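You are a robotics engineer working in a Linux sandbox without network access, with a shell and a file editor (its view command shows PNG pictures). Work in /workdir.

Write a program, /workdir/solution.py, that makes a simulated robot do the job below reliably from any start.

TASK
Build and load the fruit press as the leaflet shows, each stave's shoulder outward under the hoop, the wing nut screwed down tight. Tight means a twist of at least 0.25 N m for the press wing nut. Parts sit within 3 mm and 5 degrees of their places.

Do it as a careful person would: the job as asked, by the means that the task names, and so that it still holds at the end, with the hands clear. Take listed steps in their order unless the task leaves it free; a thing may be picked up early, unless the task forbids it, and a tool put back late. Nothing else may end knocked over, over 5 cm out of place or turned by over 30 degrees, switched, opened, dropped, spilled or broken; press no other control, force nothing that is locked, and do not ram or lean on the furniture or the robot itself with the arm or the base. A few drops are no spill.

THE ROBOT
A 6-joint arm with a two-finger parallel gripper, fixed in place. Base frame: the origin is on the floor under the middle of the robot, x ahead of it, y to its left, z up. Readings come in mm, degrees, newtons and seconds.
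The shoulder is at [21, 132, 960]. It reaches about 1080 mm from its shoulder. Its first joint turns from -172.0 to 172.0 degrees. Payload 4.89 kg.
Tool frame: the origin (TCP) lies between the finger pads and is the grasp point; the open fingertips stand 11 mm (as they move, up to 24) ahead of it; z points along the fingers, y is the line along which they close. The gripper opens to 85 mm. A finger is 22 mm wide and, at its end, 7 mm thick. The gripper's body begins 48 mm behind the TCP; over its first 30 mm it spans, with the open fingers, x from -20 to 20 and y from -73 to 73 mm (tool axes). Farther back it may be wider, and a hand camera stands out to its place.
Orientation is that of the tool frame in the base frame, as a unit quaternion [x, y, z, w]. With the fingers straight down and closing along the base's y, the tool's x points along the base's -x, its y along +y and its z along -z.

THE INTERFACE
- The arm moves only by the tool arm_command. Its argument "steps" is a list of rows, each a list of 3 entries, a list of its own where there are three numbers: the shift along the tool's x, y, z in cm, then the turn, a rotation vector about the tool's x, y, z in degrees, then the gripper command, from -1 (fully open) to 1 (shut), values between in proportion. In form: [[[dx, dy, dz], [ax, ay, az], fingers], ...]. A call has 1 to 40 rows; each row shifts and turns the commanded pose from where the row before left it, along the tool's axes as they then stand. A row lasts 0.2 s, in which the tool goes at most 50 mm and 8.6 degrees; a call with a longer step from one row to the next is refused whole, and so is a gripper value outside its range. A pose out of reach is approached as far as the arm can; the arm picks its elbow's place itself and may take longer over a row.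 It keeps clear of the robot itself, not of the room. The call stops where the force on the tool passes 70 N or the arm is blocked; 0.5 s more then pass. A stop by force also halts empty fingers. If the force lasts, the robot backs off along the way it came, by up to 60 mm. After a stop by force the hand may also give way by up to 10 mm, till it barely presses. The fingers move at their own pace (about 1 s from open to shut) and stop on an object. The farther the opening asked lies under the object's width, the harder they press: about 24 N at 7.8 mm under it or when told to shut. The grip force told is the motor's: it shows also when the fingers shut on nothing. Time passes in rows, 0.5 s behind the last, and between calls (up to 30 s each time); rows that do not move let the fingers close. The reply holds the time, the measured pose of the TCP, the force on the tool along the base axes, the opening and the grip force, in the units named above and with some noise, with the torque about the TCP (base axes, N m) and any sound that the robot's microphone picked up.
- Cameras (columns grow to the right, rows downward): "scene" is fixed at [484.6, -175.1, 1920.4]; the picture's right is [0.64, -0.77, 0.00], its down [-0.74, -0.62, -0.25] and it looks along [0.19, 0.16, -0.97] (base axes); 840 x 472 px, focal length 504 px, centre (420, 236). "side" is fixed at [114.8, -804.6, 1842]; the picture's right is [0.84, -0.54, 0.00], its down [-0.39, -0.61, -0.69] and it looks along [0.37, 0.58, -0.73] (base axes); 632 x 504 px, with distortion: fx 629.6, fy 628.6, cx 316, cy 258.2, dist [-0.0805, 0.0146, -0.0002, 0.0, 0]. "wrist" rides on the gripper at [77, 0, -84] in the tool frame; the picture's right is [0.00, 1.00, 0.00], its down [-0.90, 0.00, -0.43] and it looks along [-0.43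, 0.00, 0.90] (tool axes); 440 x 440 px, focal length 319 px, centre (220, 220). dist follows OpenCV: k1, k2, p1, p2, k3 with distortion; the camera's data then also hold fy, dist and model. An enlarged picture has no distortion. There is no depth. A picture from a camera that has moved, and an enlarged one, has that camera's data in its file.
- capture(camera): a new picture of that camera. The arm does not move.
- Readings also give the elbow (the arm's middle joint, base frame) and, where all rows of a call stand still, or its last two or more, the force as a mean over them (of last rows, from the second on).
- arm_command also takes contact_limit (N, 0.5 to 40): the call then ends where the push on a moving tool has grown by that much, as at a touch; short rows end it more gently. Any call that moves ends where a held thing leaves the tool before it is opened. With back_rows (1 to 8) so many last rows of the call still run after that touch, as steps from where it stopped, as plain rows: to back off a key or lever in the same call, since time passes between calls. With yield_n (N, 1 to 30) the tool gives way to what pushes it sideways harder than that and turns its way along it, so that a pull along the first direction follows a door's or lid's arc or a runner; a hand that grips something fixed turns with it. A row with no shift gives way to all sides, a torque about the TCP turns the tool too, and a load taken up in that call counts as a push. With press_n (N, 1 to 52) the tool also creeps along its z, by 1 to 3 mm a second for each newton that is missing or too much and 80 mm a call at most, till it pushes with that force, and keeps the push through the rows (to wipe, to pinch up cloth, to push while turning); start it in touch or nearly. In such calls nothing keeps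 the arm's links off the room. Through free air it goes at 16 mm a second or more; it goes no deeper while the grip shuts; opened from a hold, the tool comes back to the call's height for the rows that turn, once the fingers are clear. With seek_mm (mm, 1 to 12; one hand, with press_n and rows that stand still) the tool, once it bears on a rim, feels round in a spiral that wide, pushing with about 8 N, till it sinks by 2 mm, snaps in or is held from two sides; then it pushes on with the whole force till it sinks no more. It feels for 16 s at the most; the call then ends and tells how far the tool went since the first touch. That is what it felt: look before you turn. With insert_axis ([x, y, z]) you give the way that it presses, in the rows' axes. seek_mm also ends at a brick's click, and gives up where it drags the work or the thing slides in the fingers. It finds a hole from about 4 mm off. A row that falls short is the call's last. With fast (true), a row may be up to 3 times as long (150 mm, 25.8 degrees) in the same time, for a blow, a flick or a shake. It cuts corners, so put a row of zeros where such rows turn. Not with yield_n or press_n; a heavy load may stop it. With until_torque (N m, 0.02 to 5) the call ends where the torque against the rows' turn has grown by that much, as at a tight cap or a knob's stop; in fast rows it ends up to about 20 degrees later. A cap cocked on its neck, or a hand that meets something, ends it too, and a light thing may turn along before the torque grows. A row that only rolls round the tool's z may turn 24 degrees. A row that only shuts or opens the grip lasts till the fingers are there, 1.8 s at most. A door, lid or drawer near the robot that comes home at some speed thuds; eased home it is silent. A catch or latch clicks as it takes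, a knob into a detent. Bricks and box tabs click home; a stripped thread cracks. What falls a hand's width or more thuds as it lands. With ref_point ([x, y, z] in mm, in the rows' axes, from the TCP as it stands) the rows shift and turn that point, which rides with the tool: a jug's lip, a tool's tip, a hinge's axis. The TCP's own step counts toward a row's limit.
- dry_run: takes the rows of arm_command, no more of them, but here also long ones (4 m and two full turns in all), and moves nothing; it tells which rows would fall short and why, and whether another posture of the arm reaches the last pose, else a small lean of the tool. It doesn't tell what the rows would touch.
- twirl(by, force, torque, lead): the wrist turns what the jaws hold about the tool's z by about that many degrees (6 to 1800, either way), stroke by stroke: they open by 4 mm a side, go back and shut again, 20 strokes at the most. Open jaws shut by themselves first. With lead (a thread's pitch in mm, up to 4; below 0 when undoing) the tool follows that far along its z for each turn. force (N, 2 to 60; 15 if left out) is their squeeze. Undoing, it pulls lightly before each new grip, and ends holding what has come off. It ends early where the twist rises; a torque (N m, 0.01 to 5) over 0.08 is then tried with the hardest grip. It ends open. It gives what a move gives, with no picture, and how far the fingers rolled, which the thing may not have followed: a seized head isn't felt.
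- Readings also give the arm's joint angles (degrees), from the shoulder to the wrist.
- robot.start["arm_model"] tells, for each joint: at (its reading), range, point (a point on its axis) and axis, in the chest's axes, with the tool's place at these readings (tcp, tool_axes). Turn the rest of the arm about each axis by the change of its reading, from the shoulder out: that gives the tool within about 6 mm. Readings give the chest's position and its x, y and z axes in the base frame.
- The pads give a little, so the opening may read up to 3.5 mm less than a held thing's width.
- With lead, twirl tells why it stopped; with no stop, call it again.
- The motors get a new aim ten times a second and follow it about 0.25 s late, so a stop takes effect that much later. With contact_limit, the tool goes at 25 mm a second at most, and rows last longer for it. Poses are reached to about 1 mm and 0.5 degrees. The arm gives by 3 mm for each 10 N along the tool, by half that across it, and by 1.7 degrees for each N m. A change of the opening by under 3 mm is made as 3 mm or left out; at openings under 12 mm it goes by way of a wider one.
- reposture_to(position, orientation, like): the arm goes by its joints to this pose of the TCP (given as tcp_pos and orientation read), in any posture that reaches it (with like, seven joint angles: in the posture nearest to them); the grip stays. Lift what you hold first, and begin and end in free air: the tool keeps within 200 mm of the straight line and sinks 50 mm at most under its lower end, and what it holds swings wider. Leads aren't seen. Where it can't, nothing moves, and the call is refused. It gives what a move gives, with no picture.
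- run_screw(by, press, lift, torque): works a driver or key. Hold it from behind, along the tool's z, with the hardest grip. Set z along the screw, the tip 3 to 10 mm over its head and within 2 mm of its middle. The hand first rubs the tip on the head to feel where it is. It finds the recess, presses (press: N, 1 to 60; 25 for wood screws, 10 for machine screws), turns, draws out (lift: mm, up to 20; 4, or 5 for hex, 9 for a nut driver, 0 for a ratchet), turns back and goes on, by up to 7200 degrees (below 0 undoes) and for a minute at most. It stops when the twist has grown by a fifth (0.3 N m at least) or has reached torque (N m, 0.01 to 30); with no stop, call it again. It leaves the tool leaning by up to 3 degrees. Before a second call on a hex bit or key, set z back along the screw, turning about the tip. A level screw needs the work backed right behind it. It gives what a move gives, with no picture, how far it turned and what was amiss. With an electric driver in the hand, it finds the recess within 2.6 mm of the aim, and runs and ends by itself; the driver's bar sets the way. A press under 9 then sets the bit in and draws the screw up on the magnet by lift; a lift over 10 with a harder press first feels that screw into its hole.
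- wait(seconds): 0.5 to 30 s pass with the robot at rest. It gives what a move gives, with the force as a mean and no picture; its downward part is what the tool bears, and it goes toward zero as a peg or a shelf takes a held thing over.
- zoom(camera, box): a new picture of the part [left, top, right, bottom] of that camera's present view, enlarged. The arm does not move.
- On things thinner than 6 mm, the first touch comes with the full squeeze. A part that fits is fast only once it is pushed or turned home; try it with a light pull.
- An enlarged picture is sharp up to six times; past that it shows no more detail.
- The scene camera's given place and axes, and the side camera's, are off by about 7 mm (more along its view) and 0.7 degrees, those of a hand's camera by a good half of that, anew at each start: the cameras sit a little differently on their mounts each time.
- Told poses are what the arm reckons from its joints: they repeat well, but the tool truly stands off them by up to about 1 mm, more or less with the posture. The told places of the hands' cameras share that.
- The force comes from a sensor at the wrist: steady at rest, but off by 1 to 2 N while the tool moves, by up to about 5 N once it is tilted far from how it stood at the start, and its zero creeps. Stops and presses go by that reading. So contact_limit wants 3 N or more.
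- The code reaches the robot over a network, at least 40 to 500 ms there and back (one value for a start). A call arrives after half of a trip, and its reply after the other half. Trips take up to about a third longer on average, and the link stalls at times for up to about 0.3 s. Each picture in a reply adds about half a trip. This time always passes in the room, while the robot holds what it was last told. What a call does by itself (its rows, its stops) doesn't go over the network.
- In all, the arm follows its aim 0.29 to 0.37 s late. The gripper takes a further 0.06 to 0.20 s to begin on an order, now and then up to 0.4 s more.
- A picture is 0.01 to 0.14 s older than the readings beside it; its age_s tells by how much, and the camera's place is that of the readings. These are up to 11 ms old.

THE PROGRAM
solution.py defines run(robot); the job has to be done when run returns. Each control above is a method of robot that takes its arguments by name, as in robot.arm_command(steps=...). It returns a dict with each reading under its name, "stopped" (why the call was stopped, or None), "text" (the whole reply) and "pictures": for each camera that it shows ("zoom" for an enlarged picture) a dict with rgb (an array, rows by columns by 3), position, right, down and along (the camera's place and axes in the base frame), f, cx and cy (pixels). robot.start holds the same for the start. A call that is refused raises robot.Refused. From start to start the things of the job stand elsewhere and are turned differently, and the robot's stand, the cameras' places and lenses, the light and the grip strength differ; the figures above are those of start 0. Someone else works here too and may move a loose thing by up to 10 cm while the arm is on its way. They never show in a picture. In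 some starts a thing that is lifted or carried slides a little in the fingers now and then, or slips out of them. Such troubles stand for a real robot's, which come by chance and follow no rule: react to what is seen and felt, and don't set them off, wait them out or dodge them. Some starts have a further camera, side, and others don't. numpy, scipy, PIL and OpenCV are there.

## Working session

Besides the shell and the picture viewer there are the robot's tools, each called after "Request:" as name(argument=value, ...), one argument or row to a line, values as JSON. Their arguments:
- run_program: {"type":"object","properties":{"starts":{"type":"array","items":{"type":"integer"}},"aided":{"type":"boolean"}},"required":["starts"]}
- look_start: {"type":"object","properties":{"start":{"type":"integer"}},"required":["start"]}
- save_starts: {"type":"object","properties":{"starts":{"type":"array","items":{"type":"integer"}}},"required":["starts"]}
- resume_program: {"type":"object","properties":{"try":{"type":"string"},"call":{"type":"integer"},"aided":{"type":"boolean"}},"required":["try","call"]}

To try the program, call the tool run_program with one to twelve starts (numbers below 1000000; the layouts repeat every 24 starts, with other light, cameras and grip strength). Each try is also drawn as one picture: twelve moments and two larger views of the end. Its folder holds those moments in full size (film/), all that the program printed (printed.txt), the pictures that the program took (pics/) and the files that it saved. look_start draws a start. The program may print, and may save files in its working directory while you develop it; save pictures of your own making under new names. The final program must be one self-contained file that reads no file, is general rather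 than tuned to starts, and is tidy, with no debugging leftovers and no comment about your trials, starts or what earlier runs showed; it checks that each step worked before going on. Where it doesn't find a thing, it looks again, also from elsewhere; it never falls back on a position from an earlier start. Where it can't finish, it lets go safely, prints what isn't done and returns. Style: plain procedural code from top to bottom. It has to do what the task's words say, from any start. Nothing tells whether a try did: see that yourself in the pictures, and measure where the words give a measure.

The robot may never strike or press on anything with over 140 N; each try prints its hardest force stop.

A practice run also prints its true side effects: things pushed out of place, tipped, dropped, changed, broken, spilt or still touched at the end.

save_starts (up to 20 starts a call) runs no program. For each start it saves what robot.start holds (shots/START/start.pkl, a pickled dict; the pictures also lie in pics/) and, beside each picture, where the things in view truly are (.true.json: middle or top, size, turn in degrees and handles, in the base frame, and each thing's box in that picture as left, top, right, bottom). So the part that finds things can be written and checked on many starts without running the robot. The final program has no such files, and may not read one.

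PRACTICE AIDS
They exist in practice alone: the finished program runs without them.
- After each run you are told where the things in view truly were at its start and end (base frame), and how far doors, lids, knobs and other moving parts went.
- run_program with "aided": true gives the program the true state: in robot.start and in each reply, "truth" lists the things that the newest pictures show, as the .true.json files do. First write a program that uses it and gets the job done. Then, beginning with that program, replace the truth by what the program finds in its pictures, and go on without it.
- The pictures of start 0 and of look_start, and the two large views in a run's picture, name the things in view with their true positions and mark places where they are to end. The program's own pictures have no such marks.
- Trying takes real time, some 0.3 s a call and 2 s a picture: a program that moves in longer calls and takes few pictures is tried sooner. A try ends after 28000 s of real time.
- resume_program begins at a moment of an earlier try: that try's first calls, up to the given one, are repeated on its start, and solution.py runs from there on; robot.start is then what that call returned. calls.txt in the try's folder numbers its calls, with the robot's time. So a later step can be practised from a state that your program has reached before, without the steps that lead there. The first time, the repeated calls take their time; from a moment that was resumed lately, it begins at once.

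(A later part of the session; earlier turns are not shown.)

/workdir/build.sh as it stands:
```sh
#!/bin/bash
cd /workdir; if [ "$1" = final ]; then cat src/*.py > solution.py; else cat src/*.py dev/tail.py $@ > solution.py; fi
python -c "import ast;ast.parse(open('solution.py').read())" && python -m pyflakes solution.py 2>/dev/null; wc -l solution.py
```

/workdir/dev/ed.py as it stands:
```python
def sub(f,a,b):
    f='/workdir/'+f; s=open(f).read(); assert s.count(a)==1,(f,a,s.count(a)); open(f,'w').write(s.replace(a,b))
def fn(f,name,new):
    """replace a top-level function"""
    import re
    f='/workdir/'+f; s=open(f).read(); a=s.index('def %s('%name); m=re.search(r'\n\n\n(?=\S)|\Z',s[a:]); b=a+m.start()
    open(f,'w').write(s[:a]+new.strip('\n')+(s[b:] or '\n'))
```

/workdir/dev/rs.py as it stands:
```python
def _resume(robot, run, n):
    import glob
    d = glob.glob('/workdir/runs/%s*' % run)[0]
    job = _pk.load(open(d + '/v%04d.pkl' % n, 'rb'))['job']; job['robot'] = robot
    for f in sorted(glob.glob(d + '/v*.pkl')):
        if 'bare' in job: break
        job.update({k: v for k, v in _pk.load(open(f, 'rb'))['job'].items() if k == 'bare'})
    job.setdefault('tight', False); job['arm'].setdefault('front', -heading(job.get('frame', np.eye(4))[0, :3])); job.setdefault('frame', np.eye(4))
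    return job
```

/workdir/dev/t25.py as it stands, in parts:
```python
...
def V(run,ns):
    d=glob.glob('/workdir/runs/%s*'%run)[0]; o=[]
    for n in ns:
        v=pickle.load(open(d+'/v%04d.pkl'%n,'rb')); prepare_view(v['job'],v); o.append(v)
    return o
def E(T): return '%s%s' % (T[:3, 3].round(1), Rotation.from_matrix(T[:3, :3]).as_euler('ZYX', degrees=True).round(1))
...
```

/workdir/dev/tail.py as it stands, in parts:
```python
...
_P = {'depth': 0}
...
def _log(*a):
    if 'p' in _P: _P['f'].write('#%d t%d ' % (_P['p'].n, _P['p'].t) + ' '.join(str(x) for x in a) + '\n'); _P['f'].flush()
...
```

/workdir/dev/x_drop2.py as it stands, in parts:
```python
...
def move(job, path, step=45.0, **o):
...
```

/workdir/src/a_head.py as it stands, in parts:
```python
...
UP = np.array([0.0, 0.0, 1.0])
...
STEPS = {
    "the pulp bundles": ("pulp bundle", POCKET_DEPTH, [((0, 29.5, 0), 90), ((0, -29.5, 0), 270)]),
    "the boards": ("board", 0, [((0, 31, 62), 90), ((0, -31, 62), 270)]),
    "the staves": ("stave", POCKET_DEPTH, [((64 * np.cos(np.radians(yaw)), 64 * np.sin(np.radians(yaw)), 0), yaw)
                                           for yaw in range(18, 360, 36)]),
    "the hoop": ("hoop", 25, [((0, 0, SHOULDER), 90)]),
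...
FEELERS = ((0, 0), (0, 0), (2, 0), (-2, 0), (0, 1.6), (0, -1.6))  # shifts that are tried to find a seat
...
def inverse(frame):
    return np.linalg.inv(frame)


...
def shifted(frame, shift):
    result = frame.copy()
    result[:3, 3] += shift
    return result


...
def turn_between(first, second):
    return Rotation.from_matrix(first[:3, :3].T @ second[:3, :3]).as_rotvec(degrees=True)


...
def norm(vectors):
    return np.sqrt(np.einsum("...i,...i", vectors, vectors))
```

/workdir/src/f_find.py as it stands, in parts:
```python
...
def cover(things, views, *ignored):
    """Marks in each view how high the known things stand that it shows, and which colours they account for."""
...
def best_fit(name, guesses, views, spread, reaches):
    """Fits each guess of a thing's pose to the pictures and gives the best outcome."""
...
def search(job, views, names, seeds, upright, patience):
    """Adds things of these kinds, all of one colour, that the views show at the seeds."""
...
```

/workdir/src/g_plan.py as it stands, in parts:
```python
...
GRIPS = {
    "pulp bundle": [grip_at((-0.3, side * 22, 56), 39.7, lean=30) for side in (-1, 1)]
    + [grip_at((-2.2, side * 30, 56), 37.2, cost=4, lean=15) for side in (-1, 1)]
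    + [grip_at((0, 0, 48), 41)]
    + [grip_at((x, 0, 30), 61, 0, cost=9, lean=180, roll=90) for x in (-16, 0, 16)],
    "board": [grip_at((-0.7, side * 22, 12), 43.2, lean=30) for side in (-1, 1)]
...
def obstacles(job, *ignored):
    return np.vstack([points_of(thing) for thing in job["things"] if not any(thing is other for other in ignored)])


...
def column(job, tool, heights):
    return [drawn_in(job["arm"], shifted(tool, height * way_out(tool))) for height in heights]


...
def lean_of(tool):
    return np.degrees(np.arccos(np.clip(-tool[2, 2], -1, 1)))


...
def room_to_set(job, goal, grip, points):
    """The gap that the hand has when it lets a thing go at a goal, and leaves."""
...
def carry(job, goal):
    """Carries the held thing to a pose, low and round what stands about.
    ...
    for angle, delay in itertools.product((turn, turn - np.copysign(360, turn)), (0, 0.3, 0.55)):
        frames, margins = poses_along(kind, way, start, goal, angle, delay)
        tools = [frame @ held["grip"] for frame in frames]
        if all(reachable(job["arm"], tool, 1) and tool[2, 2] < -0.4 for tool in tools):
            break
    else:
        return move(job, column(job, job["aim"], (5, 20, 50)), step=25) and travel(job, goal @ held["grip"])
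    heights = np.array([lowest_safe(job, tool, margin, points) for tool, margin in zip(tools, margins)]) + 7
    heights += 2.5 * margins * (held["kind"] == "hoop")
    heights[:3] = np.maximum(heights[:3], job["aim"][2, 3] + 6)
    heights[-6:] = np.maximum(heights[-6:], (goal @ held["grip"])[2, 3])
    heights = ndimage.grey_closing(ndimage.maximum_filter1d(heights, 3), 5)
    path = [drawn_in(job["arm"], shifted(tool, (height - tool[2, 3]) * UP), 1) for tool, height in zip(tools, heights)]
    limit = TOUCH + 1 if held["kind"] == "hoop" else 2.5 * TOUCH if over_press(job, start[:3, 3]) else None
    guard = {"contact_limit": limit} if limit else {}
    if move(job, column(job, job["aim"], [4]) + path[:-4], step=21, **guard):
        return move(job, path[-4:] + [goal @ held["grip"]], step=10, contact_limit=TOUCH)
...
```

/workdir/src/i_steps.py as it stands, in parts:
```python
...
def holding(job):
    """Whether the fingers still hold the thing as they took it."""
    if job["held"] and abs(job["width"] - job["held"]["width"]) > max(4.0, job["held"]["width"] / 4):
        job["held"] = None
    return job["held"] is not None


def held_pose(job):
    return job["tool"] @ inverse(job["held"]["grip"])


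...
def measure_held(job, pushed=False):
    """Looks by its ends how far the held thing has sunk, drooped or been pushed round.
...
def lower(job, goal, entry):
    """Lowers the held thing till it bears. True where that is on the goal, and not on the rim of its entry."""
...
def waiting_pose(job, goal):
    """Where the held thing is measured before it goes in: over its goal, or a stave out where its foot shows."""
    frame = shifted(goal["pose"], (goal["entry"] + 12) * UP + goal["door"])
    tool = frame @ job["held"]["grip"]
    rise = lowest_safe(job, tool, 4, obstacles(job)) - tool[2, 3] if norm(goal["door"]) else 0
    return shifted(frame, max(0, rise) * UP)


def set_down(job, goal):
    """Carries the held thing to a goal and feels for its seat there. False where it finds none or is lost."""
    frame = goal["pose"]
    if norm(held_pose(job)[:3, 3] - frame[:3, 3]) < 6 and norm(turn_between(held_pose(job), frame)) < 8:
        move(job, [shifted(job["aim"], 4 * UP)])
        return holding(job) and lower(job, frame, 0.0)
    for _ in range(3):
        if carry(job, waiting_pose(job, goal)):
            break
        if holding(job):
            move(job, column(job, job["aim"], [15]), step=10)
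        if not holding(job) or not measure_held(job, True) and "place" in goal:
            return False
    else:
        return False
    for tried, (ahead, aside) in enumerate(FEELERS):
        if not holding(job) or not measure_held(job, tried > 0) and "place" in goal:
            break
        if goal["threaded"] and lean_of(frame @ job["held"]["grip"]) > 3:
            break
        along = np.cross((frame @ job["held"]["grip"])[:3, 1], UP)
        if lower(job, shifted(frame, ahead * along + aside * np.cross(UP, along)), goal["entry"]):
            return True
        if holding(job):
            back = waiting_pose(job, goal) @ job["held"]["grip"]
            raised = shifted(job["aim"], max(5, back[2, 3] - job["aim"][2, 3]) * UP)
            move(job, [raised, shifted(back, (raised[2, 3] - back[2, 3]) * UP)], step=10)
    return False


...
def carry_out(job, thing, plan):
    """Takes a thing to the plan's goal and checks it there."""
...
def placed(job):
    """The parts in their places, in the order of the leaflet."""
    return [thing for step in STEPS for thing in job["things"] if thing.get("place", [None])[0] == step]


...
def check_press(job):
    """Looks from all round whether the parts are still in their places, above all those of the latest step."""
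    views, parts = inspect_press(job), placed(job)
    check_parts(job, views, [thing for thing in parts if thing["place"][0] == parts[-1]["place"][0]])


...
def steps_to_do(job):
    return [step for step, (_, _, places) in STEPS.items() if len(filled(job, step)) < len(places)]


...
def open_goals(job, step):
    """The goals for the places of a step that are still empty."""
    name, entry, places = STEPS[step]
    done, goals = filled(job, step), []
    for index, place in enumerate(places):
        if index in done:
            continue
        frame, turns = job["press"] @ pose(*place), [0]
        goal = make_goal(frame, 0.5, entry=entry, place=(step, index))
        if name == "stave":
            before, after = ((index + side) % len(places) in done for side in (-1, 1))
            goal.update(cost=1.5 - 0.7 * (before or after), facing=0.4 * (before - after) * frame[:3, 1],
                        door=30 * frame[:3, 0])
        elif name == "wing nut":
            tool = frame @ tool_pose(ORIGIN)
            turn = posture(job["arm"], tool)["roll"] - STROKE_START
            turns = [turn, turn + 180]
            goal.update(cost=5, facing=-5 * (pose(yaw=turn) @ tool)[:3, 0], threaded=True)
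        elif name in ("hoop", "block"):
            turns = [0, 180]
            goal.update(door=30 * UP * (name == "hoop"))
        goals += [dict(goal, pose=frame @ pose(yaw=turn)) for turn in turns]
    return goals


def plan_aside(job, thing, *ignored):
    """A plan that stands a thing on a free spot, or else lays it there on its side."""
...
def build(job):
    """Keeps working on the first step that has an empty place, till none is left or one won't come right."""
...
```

Request:
resume_program(
  try="071_start127",
  call=485,
  aided=true,
)

```text
start 127: the program ran to its end; ended at 1758 s after 124 calls; force stops 0; side effects: none; picture: runs/073_start127/film.png
truly, at the start (base frame, mm): oak stave middle [915.0, 236.0, 792.0], turned 91.0 degrees; oak stave middle [810.0, 60.0, 792.0], turned -82.0 degrees; oak stave middle [535.0, 244.0, 792.0], turned -13.0 degrees; oak stave middle [857.0, 37.0, 792.0], turned -170.0 degrees; oak stave middle [812.0, -97.0, 792.0], turned -64.0 degrees; oak stave middle [638.0, 119.0, 792.0], turned 31.0 degrees; oak stave middle [978.0, 269.0, 792.0], turned -32.0 degrees; oak stave middle [877.0, 122.0, 792.0], turned 51.0 degrees; oak stave middle [930.0, 385.0, 792.0], turned -152.0 degrees; oak stave middle [849.0, -20.0, 792.0], turned 32.0 degrees; pulp bundle middle [561.0, -57.0, 771.0], turned 162.0 degrees; half-moon board middle [606.0, 354.0, 747.0], turned 92.0 degrees; pulp bundle middle [619.0, 277.0, 771.0], turned 74.0 degrees; half-moon board middle [729.0, 475.0, 747.0], turned 17.0 degrees; press block middle [880.0, -423.0, 751.0], turned -40.0 degrees; press block middle [660.0, -523.0, 751.0], turned 98.0 degrees
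truly, at the end (base frame, mm): oak stave middle [672.0, -102.0, 834.0], turned -126.0 degrees; oak stave middle [771.0, -30.0, 834.0], turned 18.0 degrees; oak stave middle [673.0, 2.0, 834.0], turned 126.0 degrees; oak stave middle [748.0, 2.0, 834.0], turned 54.0 degrees; oak stave middle [748.0, -102.0, 834.0], turned -54.0 degrees; oak stave middle [710.0, -114.0, 834.0], turned -90.0 degrees; oak stave middle [649.0, -30.0, 834.0], turned 162.0 degrees; oak stave middle [710.0, 14.0, 834.0], turned 90.0 degrees; oak stave middle [649.0, -69.0, 834.0], turned -162.0 degrees; oak stave middle [771.0, -70.0, 834.0], turned -18.0 degrees; pulp bundle middle [710.0, -80.0, 813.0], turned -90.0 degrees; half-moon board middle [710.0, -81.0, 851.0], turned -90.0 degrees; pulp bundle middle [711.0, -20.0, 813.0], turned 90.0 degrees; half-moon board middle [710.0, -19.0, 851.0], turned 90.0 degrees; press block middle [880.0, -423.0, 751.0], turned -40.0 degrees; press block middle [660.0, -523.0, 751.0], turned 98.0 degrees
83.9 12 -15 1 True True [ 793.1 -213.2  740. ] w 20.1 16.0 15 ['-9(s91 #17)', '-15(s86 #19)', '-16(s86 #21)', '-17(s86 #23)']
82.1 12 0 1 True True [ 793.5 -213.   740. ] w 20.5 16.0 38 ['-2(s90 #40)', '-3(s89 #42)', '-3(s89 #44)', '-4(s90 #46)']
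84.6 12 -30 1 True True [ 794.  -213.3  740. ] w 19.8 16.0 61 ['-7(s35 #64)', '-41(s4 #66)', '-41(s5 #68)', '-41(s4 #70)']
83.9 12 -15 0 True True [ 795.9 -212.2  740. ] w 20.1 16.0 89 ['-11(s90 #91)', '-25(s86 #93)', '-25(s86 #95)', '-25(s87 #97)']
82.1 12 0 0 True True [ 796.9 -212.1  740. ] w 19.8 16.0 112 ['-22(s90 #114)', '-25(s92 #116)', '-26(s92 #118)', '-27(s90 #120)']
```

```bash
cd /workdir; cp -r src dev/src_bak9; cat dev/tail.py; grep -l "hoop" runs/*/log.txt | while read f; do grep -HE "look_for_fallen.*hoop|hoop.*left the tool" $f | cut -c1-160; done | head -20
```

```text
# ======================= development wrapper =======================
import pickle as _pk, time as _time, copy as _copy
np.set_printoptions(suppress=True, precision=1, linewidth=200); import warnings; warnings.simplefilter("ignore", UserWarning)
_P = {'depth': 0}
class _Proxy:
    def __init__(s, robot): s._r = robot; s.start = robot.start; s.Refused = robot.Refused; s.n = 0; s.t = 0; s.truth = robot.start.get('truth'); s.log = open('calls.log', 'w')
    def __getattr__(s, name):
        def call(**kw):
            r = getattr(s._r, name)(**kw); s.n += 1; s.t = r.get('time_s') or s.t
            if 'truth' in r: s.truth = r['truth']
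            known = ('text','truth','pictures','stopped','chest axes','chest position','elbow','joint angles','orientation','time_s','tcp_pos','ft_force','wrist_torque','grip_width','finger_force',"joints allow a turn about the tool's z of",'taken')
            a = {k: (len(v) if k == 'steps' else v) for k, v in kw.items()}
            st = (r.get('stopped') or '').replace('the force on the tool changed by as much as was asked', 'TOUCH').replace("; the commanded pose now lies on the row's line, as far along as the tool got", '')
            ex = {k: v for k, v in r.items() if k not in known and k != 'mean force' and 'times; it has' not in k and not k.startswith('stopped in')} or ''
            s.log.write('#%d %s %s t%s p%s F%s T%s w%s/%s %s %s\n' % (s.n, name[:4], a, r.get('time_s'), r.get('tcp_pos'), r.get('ft_force'), r.get('wrist_torque'), r.get('grip_width'), r.get('finger_force'), st, ex)); s.log.flush()
            if ex or (st and 'TOUCH' not in st and 'torque grew' not in st): _log('!!', st, ex, r.get('tcp_pos'), 'w', r.get('grip_width'))
            return r
        return call
def _log(*a):
    if 'p' in _P: _P['f'].write('#%d t%d ' % (_P['p'].n, _P['p'].t) + ' '.join(str(x) for x in a) + '\n'); _P['f'].flush()
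def _e(T): return '%s%s' % (T[:3, 3], Rotation.from_matrix(T[:3, :3]).as_euler('ZYX', degrees=True))
def _t(t): return t and '%s %s s%.2f f%.2f v%.1f' % (t['kind'], _e(t['pose']), t.get('score', -1), t.get('fill', -1), t.get('sights', -1))
def _state(job): return _copy.deepcopy({k: v for k, v in job.items() if k != 'robot'})
def _wrap(name, after):
    f = globals().get(name)
    if not f: return
    def g(job, *a, **k):
        before = _copy.deepcopy(job['held']) if isinstance(job, dict) and 'held' in job else None
        n = len(job.get('things', [])); t0 = _time.process_time()
        r = f(job, *a, **k); _P['dt'] = _time.process_time() - t0; after(job, r, before, *a); return r
    globals()[name] = g
def _view(job, v, b, *a):
    p = _P['p']; v['n'] = p.n
    _pk.dump({**{k: v[k] for k in ('told','camera','f','rgb','tool','width','centre','n')}, 'truth': p.truth, 'job': {k: x for k, x in _state(job).items() if k != 'bare' or 'bare' not in _P}}, open('v%04d.pkl' % p.n, 'wb'))
    if 'bare' in job: _P['bare'] = 1
_wrap('take_view', _view)
_wrap('calibrate', lambda job, r, b, base: _log('calibrate', r, _t(base), job['mount'], 'frame', round(heading(job['frame'][:3, 0]), 1)))
_wrap('survey', lambda job, r, b, *a: _log('survey %.0fs' % _P['dt'], 'short', short_of(job, SHAPES), ' '.join('%s%d' % (t['kind'][:2], 100 * t.get('score', 0)) for t in job['things'] if 'place' not in t)))
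_wrap('inspect_press', lambda job, r, b: _log('inspect_press %.0fs' % _P['dt'], [v['n'] for v in r], [_t(dict(t, pose=inverse(job['press']) @ t['pose'])) for t in job['things'] if is_loose(t) and in_press(job, t)], 'short', short_of(job, SHAPES)))
_wrap('inspect', lambda job, r, b, place, *a: _log('inspect %.0fs' % _P['dt'], place[:2].round(), [v['n'] for v in r], ' '.join('%s%d' % (t['kind'][:2], 100 * t.get('score', 0)) for t in sorted(job['things'], key=lambda t: norm(middle_of(t) - place)) if is_loose(t) and norm(middle_of(t) - place) < 170), 'short', short_of(job, SHAPES)))
def _plan(p): return 'grip %s w%.0f o%.0f c%.1f -> %s' % (_e(p['grip']), p['width'], p['opening'], p['total'], p['goal'].get('place', (0, _e(p['goal']['pose'])))[1])
_wrap('take', lambda job, r, b, t, p: _log('TAKE', r, _t(t), _plan(p), 'w', job['width']))
def _held(job, r, b, *a):
    d = b['grip'] @ inverse(job['held']['grip']); k = SHAPES[b['kind']]
    tr = [dict(t, centre=apply(job['frame'], t['centre'])) for t in _P['p'].truth or []]
    tr = [t for t in tr if norm(t['centre'] - apply(held_pose(job), k['middle'])) < 20]
    big = norm(d[:3, 3]) > 2 or norm(turn_between(np.eye(4), d)) > 2 
    _log('  held', b['kind'][:2], _e(d), 'w', job['width'], 'err', *(tr and (apply(inverse(held_pose(job)), tr[0]['centre']) - k['middle'], tr[0]['tilt'], round(np.degrees(np.arccos(min(1, held_pose(job)[2, 2]))))) or ()), 'SLID' if big else '')
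_wrap('measure_held', _held)
_wrap('borne_out', lambda job, r, b, t, *a: _log('  borne', r, _t(_P['fits'][-1])[:2], '%.2f f%.2f v%.2f' % tuple(_P['fits'][-1][k] for k in ('score', 'fill', 'sights')), 'held' if job['held'] else 'grip' if job['opening'] == 0 else 'pre'))
_so = slide_out
def slide_out(job):
    a = job['aim']; _so(job)
    if a is not job['aim']: _log('  SLIDE_OUT', (job['aim'] - a)[:3, 3])
_wrap('lower', lambda job, r, b, goal, *a: _log('  lower', r, job['held'] and (inverse(goal) @ held_pose(job))[:3, 3]))
_wrap('carry', lambda job, r, b, *a: _log('  carry', r, '%.1fs' % _P['dt'], job['tool'][:3, 3].round()))
_wrap('make_way', lambda job, r, b, *a: _log('make_way %.0fs' % _P['dt'], _t(r[0]), bool(r[1])))
_wrap('work_on', lambda job, r, b, step, t: step not in steps_to_do(job) and (_log('STEP', step, True), _pk.dump(_state(job), open('state_%04d.pkl' % _P['p'].n, 'wb'))))
_bf = best_fit
def best_fit(*a):
    r = _bf(*a); _P['fits'] = (_P.get('fits', []) + [r])[-2:]; return r
def _chk(job, r, b, t, v, fresh):
    f = max([x for x in _P['fits'] if x['kind'] == t['kind']], key=score_of); _P['fits'] = []
    if fresh or f['sights'] >= 1: _log('  CHECK' if fresh or 'place' not in t else '  old', 'place' in t, _t(dict(f, pose=inverse(t['goal']) @ f['pose'])), '' if fresh else 'OLD')
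_pv = press_views
def press_views(*a):
    _P['fits'] = []; return _pv(*a)
_wrap('in_place', _chk)
_wrap('tighten', lambda job, r, b: _log('  tighten', r, job['tool'][2, 3].round(1), job['twist']))
_wrap('stroke', lambda job, r, b: _P['f'].write('[%.1f %.2f]' % (job['tool'][2, 3], job['twist'])))
for _n in ('start_nut', 'screw_down', 'look_for_fallen', 'check_press', 'put_aside', 'drag', 'let_tip', 'push_in'):
    _wrap(_n, lambda job, r, b, *a, _n=_n: _log(' ', _n, r if not isinstance(r, dict) else _t(r), *[_t(x) for x in a if isinstance(x, dict) and 'kind' in x and 'pose' in x]))
_run = run
def run(robot):
    _P['f'] = open('log.txt', 'w'); _P['p'] = _Proxy(robot)
    try: (globals().get('_test') or _run)(_P['p'])
    finally: _log('END cpu %.0f' % _time.process_time())
```

```bash
cd /workdir; python - <<'E'
import sys; sys.path.insert(0,'dev')
from ed import *
fn('src/i_steps.py','set_down','''def bring_over(job, goal):
    """Carries the held thing to where it waits for a goal and measures it. False where it is lost or can't go in.

    A hoop that has swung down on the way is levelled by leaning the hand, and measured anew.
    """
    for _ in range(5 if job["held"]["kind"] == "hoop" else 3):
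        arrived = carry(job, waiting_pose(job, goal))
        if holding(job) and not arrived:
            move(job, column(job, job["aim"], [15]), step=10)
        if not holding(job):
            break
        if measure_held(job, not arrived) or "place" not in goal:
            if arrived:
                return True
        elif job["held"]["kind"] != "hoop" or not room_to_set(job, goal, job["held"], obstacles(job, *placed(job))):
            break
    return False


def set_down(job, goal):
    """Carries the held thing to a goal and feels for its seat there. False where it finds none or is lost."""
    frame = goal["pose"]
    if norm(held_pose(job)[:3, 3] - frame[:3, 3]) < 6 and norm(turn_between(held_pose(job), frame)) < 8:
        move(job, [shifted(job["aim"], 4 * UP)])
        return holding(job) and lower(job, frame, 0.0)
    for ahead, aside in FEELERS if bring_over(job, goal) else ():
        if goal["threaded"] and lean_of(frame @ job["held"]["grip"]) > 3:
            break
        along = np.cross((frame @ job["held"]["grip"])[:3, 1], UP)
        if lower(job, shifted(frame, ahead * along + aside * np.cross(UP, along)), goal["entry"]):
            return True
        if holding(job):
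            back = waiting_pose(job, goal) @ job["held"]["grip"]
            raised = shifted(job["aim"], max(5, back[2, 3] - job["aim"][2, 3]) * UP)
            move(job, [raised, shifted(back, (raised[2, 3] - back[2, 3]) * UP)], step=10)
        if not holding(job) or not measure_held(job, True) and "place" in goal:
            break
    return False
''')
sub('src/i_steps.py','''door=30 * UP * (name == "hoop")''','''door=70 * UP * (name == "hoop")''')
sub('src/i_steps.py','''or not room_to_set(job, goal, job["held"], obstacles(job, *placed(job))):''','''or room_to_set(job, goal, job["held"], obstacles(job, *placed(job))) <= 0:''')
sub('src/g_plan.py','''heights += 2.5 * margins * (held["kind"] == "hoop")''','''heights += 55 * (held["kind"] == "hoop")''')
E
awk 'length>120' src/*.py; cat dev/x_drop2.py; grep -n "def bring_over" -A 20 src/i_steps.py
```

```text
exec(open('/workdir/dev/rs.py').read()); exec(open('/workdir/dev/cfg.py').read())
_R = np.random.default_rng(_time.time_ns()); _D = {'n': 0}
_move0 = move
def move(job, path, step=45.0, **o):
    h = job['held']
    if _P['p'].n > globals().get('LIMIT', 330) and not h: raise StopIteration
    if h and step == 21 and not h.get('rolled') and 'place' in h['goal']:
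        h['rolled'] = 1
        if h['moves'] == 1 and _D['n'] < MOST and _R.random() < PROB.get(h['kind'], 0):
            full = path + [waiting_pose(job, h['goal']) @ h['grip']]
            stops = [blend(a, b, s) for a, b in zip(full, full[1:]) for s in np.arange(0, 1, 10 / max(10, norm((a - b)[:3, 3])))] + full[-1:]
            ks = [k for k, f in enumerate(stops) if norm((f @ inverse(h['grip']) - job['press'])[:2, 3]) < RAD.get(h['kind'], 95) and k > 2]
            if ks:
                _D['n'] += 1; k = int(_R.choice(ks))
                if not _move0(job, stops[:k:2] + [stops[k]], step): return False
                set_grip(job, min(85, job['width'] + 10)); set_grip(job, 0) if RAD.get('shut', 1) else None; job['aim'] = job['tool']
                _log('!! INJECT', h['kind'], (inverse(job['press']) @ held_pose(job))[:3, 3].round(), 'w', job['width'])
                return False
    return _move0(job, path, step, **o)
_sv = survey
def survey(job, *a):
    _D['sv'] = _D.get('sv', 0) + 1
    if _D['sv'] > 4: raise StopIteration
    return _sv(job, *a)
def _test(robot):
    try:
        if not RUN: return _run(robot)
        import glob
        pic = next(iter(robot.start['pictures'].values()))
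        def off(r):
            v = _pk.load(open(glob.glob('/workdir/runs/%s*' % r[0])[0] + '/v%04d.pkl' % r[1], 'rb'))
            return norm((inverse(v['job']['frame']) @ v['told'])[:3, 3] - pic['position'])
        r = min(RUN, key=off); print(r, off(r))
        job = _resume(robot, *r[:2])
        for s in list(STEPS)[r[2]:]: del STEPS[s]
        if len(r) > 3: exec(r[3])
        build(job); move(job, column(job, job["aim"], [80]))
        print('undone', steps_to_do(job), job['tight'])
    except StopIteration: print('LIMIT')
149:def bring_over(job, goal):
150-    """Carries the held thing to where it waits for a goal and measures it. False where it is lost or can't go in.
151-
152-    A hoop that has swung down on the way is levelled by leaning the hand, and measured anew.
153-    """
154-    for _ in range(5 if job["held"]["kind"] == "hoop" else 3):
155-        arrived = carry(job, waiting_pose(job, goal))
156-        if holding(job) and not arrived:
157-            move(job, column(job, job["aim"], [15]), step=10)
158-        if not holding(job):
159-            break
160-        if measure_held(job, not arrived) or "place" not in goal:
161-            if arrived:
162-                return True
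163-        elif job["held"]["kind"] != "hoop" or room_to_set(job, goal, job["held"], obstacles(job, *placed(job))) <= 0:
164-            break
165-    return False
166-
167-
168-def set_down(job, goal):
169-    """Carries the held thing to a goal and feels for its seat there. False where it finds none or is lost."""
```

```bash
cd /workdir; cat > dev/cfg.py <<'E'
RUN=[('071_start127',485,4)]
LIMIT=200; MOST=0; PROB={}; RAD={}
E
./build.sh dev/x_drop2.py
```

```text
2260 solution.py
```

Request:
resume_program(
  try="071_start127",
  call=485,
  aided=true,
)

```text
start 127: the program ran to its end; ended at 1450 s after 46 calls; force stops 0; side effects: none; picture: runs/074_start127/film.png
truly, at the start (base frame, mm): oak stave middle [915.0, 236.0, 792.0], turned 91.0 degrees; oak stave middle [810.0, 60.0, 792.0], turned -82.0 degrees; oak stave middle [535.0, 244.0, 792.0], turned -13.0 degrees; oak stave middle [857.0, 37.0, 792.0], turned -170.0 degrees; oak stave middle [812.0, -97.0, 792.0], turned -64.0 degrees; oak stave middle [638.0, 119.0, 792.0], turned 31.0 degrees; oak stave middle [978.0, 269.0, 792.0], turned -32.0 degrees; oak stave middle [877.0, 122.0, 792.0], turned 51.0 degrees; oak stave middle [930.0, 385.0, 792.0], turned -152.0 degrees; oak stave middle [849.0, -20.0, 792.0], turned 32.0 degrees; pulp bundle middle [561.0, -57.0, 771.0], turned 162.0 degrees; half-moon board middle [606.0, 354.0, 747.0], turned 92.0 degrees; pulp bundle middle [619.0, 277.0, 771.0], turned 74.0 degrees; half-moon board middle [729.0, 475.0, 747.0], turned 17.0 degrees; press block middle [880.0, -423.0, 751.0], turned -40.0 degrees; press block middle [660.0, -523.0, 751.0], turned 98.0 degrees
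truly, at the end (base frame, mm): oak stave middle [673.0, -102.0, 834.0], turned -125.0 degrees; oak stave middle [771.0, -30.0, 834.0], turned 18.0 degrees; oak stave middle [673.0, 2.0, 834.0], turned 126.0 degrees; oak stave middle [748.0, 2.0, 835.0], turned 54.0 degrees; oak stave middle [748.0, -102.0, 834.0], turned -54.0 degrees; oak stave middle [710.0, -114.0, 834.0], turned -90.0 degrees; oak stave middle [649.0, -30.0, 834.0], turned 162.0 degrees; oak stave middle [710.0, 14.0, 835.0], turned 90.0 degrees; oak stave middle [649.0, -69.0, 834.0], turned -162.0 degrees; oak stave middle [771.0, -70.0, 834.0], turned -18.0 degrees; pulp bundle middle [710.0, -80.0, 813.0], turned -90.0 degrees; half-moon board middle [710.0, -81.0, 851.0], turned -90.0 degrees; pulp bundle middle [711.0, -20.0, 813.0], turned 90.0 degrees; half-moon board middle [710.0, -19.0, 851.0], turned 90.0 degrees; press block middle [880.0, -423.0, 751.0], turned -40.0 degrees; press block middle [660.0, -523.0, 751.0], turned 98.0 degrees
('071_start127', 485, 4) 0.5385164807134462
undone [] False
```

```bash
cd /workdir; ./lg 074_start127 '' 200 | grep -v "old True" | head -60
```

```text
#4 inspect 1s [793. -213.] [2, 4] ho48 
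#6 borne True ho 0.37 pre
#10 borne True ho 0.43 grip
#10 TAKE True hoop [791.7 -213.3 740.4][8.7 -0. -0.2] s0.49 grip [87.4 0. 27.6][-180. -15. -180.] w16 o64 c4.8 -> 0 w 16.0
#12 carry True 0.7s [711. 38. 995.]
#13 borne True ho 0.75 held
#13 held ho [4.9 0.1 -21.4][-0. -10.7 0.] w 16.0 err SLID
#16 lower True [-2.5 0.5 -1.3]
#22 CHECK False hoop [-3.1 0.5 -0.7][0.3 -1.1 1.9] s0.68 
#30 inspect_press 1s [24, 26, 28, 30] ['hoop [-0.4 -3.6 78.1][90. 0. 0.] s0.59'] 
#32 borne True ho 0.53 pre
#36 borne True ho 0.64 grip
#36 TAKE True hoop [709.2 -51.1 860.6][90. 0. 0.2] s0.59 grip [-87.4 0. 25.][-0. -15. 180.] w16 o64 c4.2 -> 0 w 16.0
#39 lower True [-0.2 0.4 0.8]
#45 CHECK True hoop [0.5 0.7 0.6][-0. -0.1 1.8] s0.73 
#45 STEP the hoop True
#46 END cpu 7
```

```bash
cd /workdir; for f in runs/0[5-7]*/log.txt; do grep -HE "CHECK.*hoop" $f | sed -e 's/runs.//; s/.log.txt//; s/ t[0-9]* *CHECK//' | awk '{print}' | cut -c1-90; done | tail -48; tail -22 runs/074_start127/calls.log | head -0; sed -n 11,17p runs/074_start127/calls.log | cut -c1-220
```

```text
050_start73:#26 True hoop [ 0.8 -0.2  0.1][-0.   1.5 -0.3] s0.66 f0.69 v3.2 
050_start73:#253 False hoop [ 0.5 -2.7  0.9][1.5 0.6 0.8] s0.70 f0.72 v3.2 OLD
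051_start73:#32 True hoop [-0.4 -0.7  1.1][-0.   0.   0.5] s0.76 f0.70 v3.2 
052_start73:#155 False hoop [ 2.3 -3.8 -0. ][ 1.1 -0.6  1.5] s0.64 f0.69 v3.3 OLD
052_start73:#252 True hoop [-0.4 -0.7 -0.6][-0.  -0.4  2. ] s0.71 f0.71 v1.6 
053_start82:#478 True hoop [ 1.  -0.  -0.5][-0.1 -0.   2.5] s0.68 f0.66 v1.6 
053_start83:#632 True hoop [ 0.3  0.5 -0.1][-0.  -0.2  2.3] s0.70 f0.71 v1.6 
053_start83:#660 True hoop [ 0.7  0.  -0.8][-0.1 -1.1 -0.3] s0.61 f0.68 v3.2 
053_start84:#497 True hoop [ 0.6  0.5 -0.2][ 0.2 -0.4  2.2] s0.72 f0.71 v1.6 
053_start84:#535 True hoop [-0.4  0.1 -0.4][-0.   1.2 -0.3] s0.64 f0.66 v3.2 
053_start86:#594 True hoop [ 0.3 -0.5 -0.2][ 0.4  1.3 -1.9] s0.71 f0.77 v1.6 
053_start87:#378 True hoop [ 0.2  1.  -0.6][0.  0.5 1.9] s0.72 f0.70 v1.6 
055_start82:#222 True hoop [ 0.5 -0.2  0.1][-0.1  1.5 -0.3] s0.61 f0.66 v3.2 
061_start101:#335 True hoop [-0.2 -0.3 -0.1][ 0.  -0.4  2.4] s0.69 f0.70 v1.6 
061_start102:#360 True hoop [-0.5  0.2  0.1][ 0.3 -0.2  2.4] s0.69 f0.67 v1.6 
061_start103:#351 True hoop [-0.7 -0.3  0.3][ 0.1  0.1 -2.5] s0.74 f0.72 v1.6 
061_start104:#462 True hoop [-0.6 -0.8 -0.3][ 0.1 -0.3 -2.5] s0.71 f0.68 v1.6 
061_start105:#403 True hoop [ 0.1  0.4 -0.9][-0.1  0.3  2.1] s0.66 f0.65 v1.6 
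061_start106:#396 True hoop [-0.2 -0.  -0.3][-0.  -0.2 -2.6] s0.72 f0.72 v1.6 
061_start107:#344 True hoop [-0.3 -0.1 -0.5][ 0.3 -0.2 -2.1] s0.69 f0.72 v1.6 
061_start96:#423 True hoop [ 0.2 -0.3 -0.9][ 0.1  0.5 -1.9] s0.70 f0.70 v1.6 
061_start97:#366 True hoop [-0.3  0.2 -0.3][ 0.1 -0.2  2.2] s0.71 f0.69 v1.6 
061_start99:#485 True hoop [-0.1  0.7 -0.5][-0.1 -0.1  2.4] s0.71 f0.68 v1.6 
062_start108:#336 True hoop [-0.  -0.1  0.2][-0.1  0.5 -2.5] s0.73 f0.69 v1.6 
062_start110:#465 True hoop [0.3 0.5 0.1][ 0.4 -1.3  2. ] s0.72 f0.71 v1.6 
062_start111:#672 True hoop [ 0.2  0.2 -1.1][ 0.3  0.6 -1.9] s0.71 f0.72 v1.6 
062_start120:#528 True hoop [ 0.1  0.1 -0.1][ 0.1 -0.5  2.5] s0.69 f0.66 v1.6 
062_start121:#351 True hoop [ 0.2  0.1 -0.8][ 0.3 -0.4  2. ] s0.63 f0.66 v1.6 
062_start122:#399 True hoop [-0.6 -0.9  0.2][-0.3 -0.6 -2.7] s0.72 f0.74 v1.6 
062_start123:#411 True hoop [-0.6  0.4 -0.1][ 0.  -0.1  2.3] s0.69 f0.67 v1.6 
062_start124:#417 True hoop [ 0.6  0.8 -0.7][-0.1  0.3  2. ] s0.69 f0.68 v1.6 
062_start125:#608 True hoop [ 0.7  0.2 -0.6][-0.3  0.2  2.1] s0.67 f0.68 v1.6 
070_start122:#4 True hoop [-0.6 -0.8 -0.3][-0.4 -0.7 -2.4] s0.72 f0.73 v1.6 
070_start122:#125 True hoop [-0.2 -0.4 -0.1][-0.2 -0.3 -2.6] s0.74 f0.72 v1.6 
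070_start122:#243 True hoop [ 0.6 -0.1 -0.4][-0.   0.4 -2.3] s0.71 f0.68 v1.6 
071_start126:#404 True hoop [-0.2 -0.1 -0.8][ 0.3 -0.3  2.2] s0.69 f0.68 v1.6 
071_start127:#737 True hoop [-1.7 -0.2  0.1][-0.1 -0.4 -1.8] s0.69 f0.68 v1.6 
071_start128:#354 True hoop [ 1.   0.9 -0.2][0.1 0.  2. ] s0.70 f0.70 v1.6 
071_start129:#581 True hoop [0.2 0.4 0.1][-0.1  0.4  2.4] s0.74 f0.71 v1.6 
071_start130:#403 True hoop [ 0.6 -1.1 -0.5][ 0.4  0.6 -1.9] s0.69 f0.71 v1.6 
071_start131:#436 True hoop [-0.7  1.1  0.4][-0.7 -0.2  2.1] s0.76 f0.68 v1.6 
071_start132:#360 True hoop [ 0.4  0.7 -0.3][ 0.4 -0.5  2.1] s0.73 f0.72 v1.6 
071_start133:#375 True hoop [ 0.4 -0.4  0. ][ 0.3  0.5 -2.1] s0.69 f0.67 v1.6 
071_start134:#356 True hoop [ 1.7  0.4 -0.2][ 0.7 -0.7  1.9] s0.71 f0.71 v1.6 
071_start135:#377 True hoop [-0.5 -0.1  0.1][ 0.3 -0.4  2.4] s0.74 f0.67 v1.6 
074_start127:#22 False hoop [-3.1  0.5 -0.7][ 0.3 -1.1  1.9] s0.68 f0.66 v1.6 
074_start127:#45 True hoop [0.5 0.7 0.6][-0.  -0.1  1.8] s0.73 f0.70 v1.6 
#11 arm_ {'steps': 31, 'contact_limit': 7.0} t1354.0 p[710.5, 1.3, 995.7] F[-0.1, -0.6, -2.5] T[0.31, -0.01, 0.01] w16.0/22.6  
#12 arm_ {'steps': 6, 'contact_limit': 6.0} t1357.0 p[710.6, 37.1, 995.4] F[-0.7, -0.5, -2.6] T[0.29, -0.1, 0.02] w16.0/22.7  
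#13 zoom {'camera': 'wrist', 'box': [9, 0, 429, 420]} tNone pNone FNone TNone wNone/None  
#14 arm_ {'steps': 5, 'contact_limit': 6.0} t1359.7 p[709.8, 39.8, 976.7] F[0.2, -0.3, -2.1] T[0.33, 0.02, -0.04] w16.0/22.7  
#15 arm_ {'steps': 40, 'contact_limit': 6.0} t1368.7 p[709.7, 37.7, 897.8] F[0.4, 0.1, 0.9] T[-0.14, 0.08, -0.02] w16.0/22.9  
#16 arm_ {'steps': 11, 'contact_limit': 6.0} t1370.9 p[709.6, 37.8, 891.7] F[0.1, -0.4, 1.3] T[-0.03, -0.01, 0.0] w16.0/22.5 stopped in row 7: TOUCH 
#17 arm_ {'steps': 2} t1372.6 p[709.6, 37.7, 891.8] F[-0.4, -0.6, 0.3] T[0.11, -0.01, 0.03] w22.8/0.1  
```

```bash
cd /workdir/dev; cat > t52.py <<'E'
exec(open('t25.py').read().split("if __name__")[0])
import re
for d in sorted(glob.glob('/workdir/runs/0[67]*')):
    r=os.path.basename(d)
    if r[:3] not in ('061','062','071','074'): continue
    L=open(d+'/log.txt').read().splitlines()
    for i,l in enumerate(L):
        if ' held ho' in l:
            n=int(re.search(r'#(\d+)',l).group(1))
            nxt=[x for x in L[i+1:i+4] if 'CHECK' in x and 'hoop' in x]
            if not nxt or 'lower True' not in L[i+1]: continue
            job=_resume(None,r,n); v=V(r,[n])[0]
            G['take_view']=lambda job,*a:v
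            g0=job['held']['grip'].copy(); measure_held(job); 
            t={'kind':'hoop','pose':held_pose(job)}
            cover(job['things'],[v],t)
            f=best_fit('hoop',[t['pose']],[v],(2,2,3,0.5,3,1),(3,2,1.5,1))
            print(r,n,E(inverse(t['pose'])@f['pose']),'%.2f'%f['score'],'|',L[i+1].split('True')[1],nxt[0].split('hoop')[1][:18])
E
python t52.py
```

```text
061_start101 327 [-0.2 -1.  -0.1][0.5 0.4 0.6] 0.94 |  [ 0.4 -0.2  2.4]  [-0.2 -0.3 -0.1][
061_start102 352 [-0.2  0.1 -0.6][ 0.3 -0.3 -0.7] 0.88 |  [-0.2  0.2  2. ]  [-0.5  0.2  0.1][
061_start103 343 [-0.3  0.3  0.2][-0.3 -0.6 -0.3] 0.95 |  [-0.4  0.   2.2]  [-0.7 -0.3  0.3][
061_start104 454 [-1.7 -0.   1.5][-0.3 -2.5 -0.2] 0.87 |  [-0.1 -0.4 -1.8]  [-0.6 -0.8 -0.3][
061_start105 395 [ 0.3 -0.  -0.5][-0.2  0.3  0.3] 0.94 |  [ 0.2 -0.9  1.8]  [ 0.1  0.4 -0.9][
061_start106 388 [ 0.1  0.7 -0.3][ 0.3 -0.5 -0.2] 0.93 |  [-0.7  0.6  2.3]  [-0.2 -0.  -0.3][
061_start107 336 [-0.3  0.  -0.1][ 0.1 -0.4  0.2] 0.94 |  [-0.   0.5  2.3]  [-0.3 -0.1 -0.5][
061_start96 415 [ 0.6 -0.4 -0.4][-0.4 -0.4  0.2] 0.95 |  [-0.3  0.1  2. ]  [ 0.2 -0.3 -0.9][
061_start97 358 [-0.5  0.1  0. ][ 0.4  0.1 -0.6] 0.94 |  [-0.1 -0.3  2.1]  [-0.3  0.2 -0.3][
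061_start99 477 [ 0.6  0.7 -1.3][ 0.1  0.4 -0.4] 0.94 |  [-0.5 -0.3  2.3]  [-0.1  0.7 -0.5][
062_start108 328 [ 0.8  0.4 -0.2][0.3 0.9 0.3] 0.88 |  [-0.  -0.3  2.6]  [-0.  -0.1  0.2][
062_start110 457 [-0.3  0.2 -0.3][-0.   0.4  0.3] 0.93 |  [ 0.1 -0.5  2.1]  [0.3 0.5 0.1][ 0.
062_start120 520 [ 0.2 -0.  -0.3][-0.2  0.4  0.2] 0.94 |  [ 0.1 -0.2  2.6]  [ 0.1  0.1 -0.1][
062_start121 343 [-0.2 -0.6 -0.6][ 0.3  0.4 -0.1] 0.94 |  [ 0.4 -0.2  2.3]  [ 0.2  0.1 -0.8][
062_start122 391 [-1.3  0.   0.9][-0.1 -2.4 -0.1] 0.90 |  [ 0.3 -0.6 -1.5]  [-0.6 -0.9  0.2][
062_start123 403 [ 0.8  0.3 -0.3][ 0.1  0.5 -0.1] 0.94 |  [-0.7 -0.1  2.1]  [-0.6  0.4 -0.1][
062_start124 409 [-0.5  0.3 -3.6][ 0.1  1.3 -0.5] 0.91 |  [ 0.5 -0.   4.2]  [ 0.6  0.8 -0.7][
062_start125 600 [ 0.6 -0.3 -0.6][-0.1  0.4  0.2] 0.95 |  [ 0.9 -0.7  2.1]  [ 0.7  0.2 -0.6][
071_start126 396 [ 0.1 -0.4 -0.9][ 0.4  0.8 -0. ] 0.89 |  [-0.3 -0.2  2.9]  [-0.2 -0.1 -0.8][
071_start127 729 [ 0.8 -0.7 -2.7][ 0.3 -2.6  0.1] 0.82 |  [-0.6 -0.4 -1.8]  [-1.7 -0.2  0.1][
071_start128 346 [ 0.7  0.4 -0.4][-0.4  0.7  0.1] 0.91 |  [0.6 0.  2.3]  [ 1.   0.9 -0.2][
071_start129 573 [ 0.8  0.6 -0.7][0.2 1.1 0. ] 0.96 |  [ 0.6 -0.3  2.7]  [0.2 0.4 0.1][-0.
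071_start130 395 [ 0.3 -0.5 -0.5][0.1 0.9 0.1] 0.96 |  [ 0.6 -0.2  2.5]  [ 0.6 -1.1 -0.5][
071_start131 428 [-1.2  0.  -3.8][-0.3 -2.6  0.3] 0.93 |  [-0.3 -0.2  3.8]  [-0.7  1.1  0.4][
071_start132 352 [-0.4 -0.1 -2.1][ 0.1 -0.8 -0. ] 0.97 |  [-0.3  0.   2.8]  [ 0.4  0.7 -0.3][
071_start133 367 [ 0.8 -0.1 -0.8][-0.1  1.2  0.1] 0.91 |  [ 0.6 -0.   2.5]  [ 0.4 -0.4  0. ][
071_start134 348 [ 1.  -0.2 -0.1][0.5 0.3 0.6] 0.93 |  [ 0.9 -0.4  2.2]  [ 1.7  0.4 -0.2][
071_start135 369 [-0.1 -0.6 -6.4][-0.1 -3.7  0.3] 0.82 |  [-0.5 -0.2  3.8]  [-0.5 -0.1  0.1][
074_start127 13 [-0.3  0.7 -2.5][ 0.2 -4.6 -0.5] 0.70 |  [-2.5  0.5 -1.3]  [-3.1  0.5 -0.7][
```

```bash
cd /workdir; cat > dev/x_hoop2.py <<'E'
exec(open('/workdir/dev/rs.py').read())
def _test(robot):
    job = _resume(robot, '071_start127', 485)
    for s in list(STEPS)[4:]: del STEPS[s]
    ALL = GRIPS['hoop']
    for k, pitches in enumerate(((0,), (1,), (0,), (2,), (0, 1))):
        GRIPS['hoop'] = [ALL[3 * s + p] for s in (0, 1) for p in pitches] + ALL[6:]
        for t in job['things']:
            if t['kind'] == 'hoop': t['moves'] = 0; t['tries'] = 0; t.pop('left', None)
        build(job); print(k, 'undone', steps_to_do(job), _P['p'].n, flush=True)
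        if steps_to_do(job) or k == 4 or _P['p'].n > 330: break
        hoop = [t for t in job['things'] if t['kind'] == 'hoop'][0]
        hoop.pop('place'); GRIPS['hoop'] = ALL; _log('------- OFF')
        carry_out(job, hoop, plan_aside(job, hoop)); check_press(job); _log('------- ON')
E
./build.sh dev/x_hoop2.py
```

```text
2235 solution.py
```

Request:
resume_program(
  try="071_start127",
  call=485,
  aided=true,
)

```text
start 127: the program ran to its end; ended at 2898 s after 534 calls; force stops 0; side effects: none; picture: runs/075_start127/film.png
truly, at the start (base frame, mm): oak stave middle [915.0, 236.0, 792.0], turned 91.0 degrees; oak stave middle [810.0, 60.0, 792.0], turned -82.0 degrees; oak stave middle [535.0, 244.0, 792.0], turned -13.0 degrees; oak stave middle [857.0, 37.0, 792.0], turned -170.0 degrees; oak stave middle [812.0, -97.0, 792.0], turned -64.0 degrees; oak stave middle [638.0, 119.0, 792.0], turned 31.0 degrees; oak stave middle [978.0, 269.0, 792.0], turned -32.0 degrees; oak stave middle [877.0, 122.0, 792.0], turned 51.0 degrees; oak stave middle [930.0, 385.0, 792.0], turned -152.0 degrees; oak stave middle [849.0, -20.0, 792.0], turned 32.0 degrees; pulp bundle middle [561.0, -57.0, 771.0], turned 162.0 degrees; half-moon board middle [606.0, 354.0, 747.0], turned 92.0 degrees; pulp bundle middle [619.0, 277.0, 771.0], turned 74.0 degrees; half-moon board middle [729.0, 475.0, 747.0], turned 17.0 degrees; press block middle [880.0, -423.0, 751.0], turned -40.0 degrees; press block middle [660.0, -523.0, 751.0], turned 98.0 degrees
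truly, at the end (base frame, mm): oak stave middle [672.0, -102.0, 834.0], turned -126.0 degrees; oak stave middle [771.0, -30.0, 834.0], turned 19.0 degrees; oak stave middle [673.0, 2.0, 834.0], turned 126.0 degrees; oak stave middle [748.0, 2.0, 835.0], turned 54.0 degrees; oak stave middle [748.0, -102.0, 834.0], turned -54.0 degrees; oak stave middle [710.0, -114.0, 835.0], turned -90.0 degrees; oak stave middle [649.0, -30.0, 834.0], turned 162.0 degrees; oak stave middle [710.0, 14.0, 835.0], turned 90.0 degrees; oak stave middle [649.0, -69.0, 834.0], turned -162.0 degrees; oak stave middle [771.0, -70.0, 834.0], turned -18.0 degrees; pulp bundle middle [710.0, -80.0, 813.0], turned -90.0 degrees; half-moon board middle [710.0, -81.0, 851.0], turned -90.0 degrees; pulp bundle middle [711.0, -20.0, 813.0], turned 89.0 degrees; half-moon board middle [710.0, -19.0, 851.0], turned 92.0 degrees; press block middle [880.0, -423.0, 751.0], turned -40.0 degrees; press block middle [660.0, -523.0, 751.0], turned 98.0 degrees
0 undone [] 22
1 undone [] 199
2 undone [] 534
```

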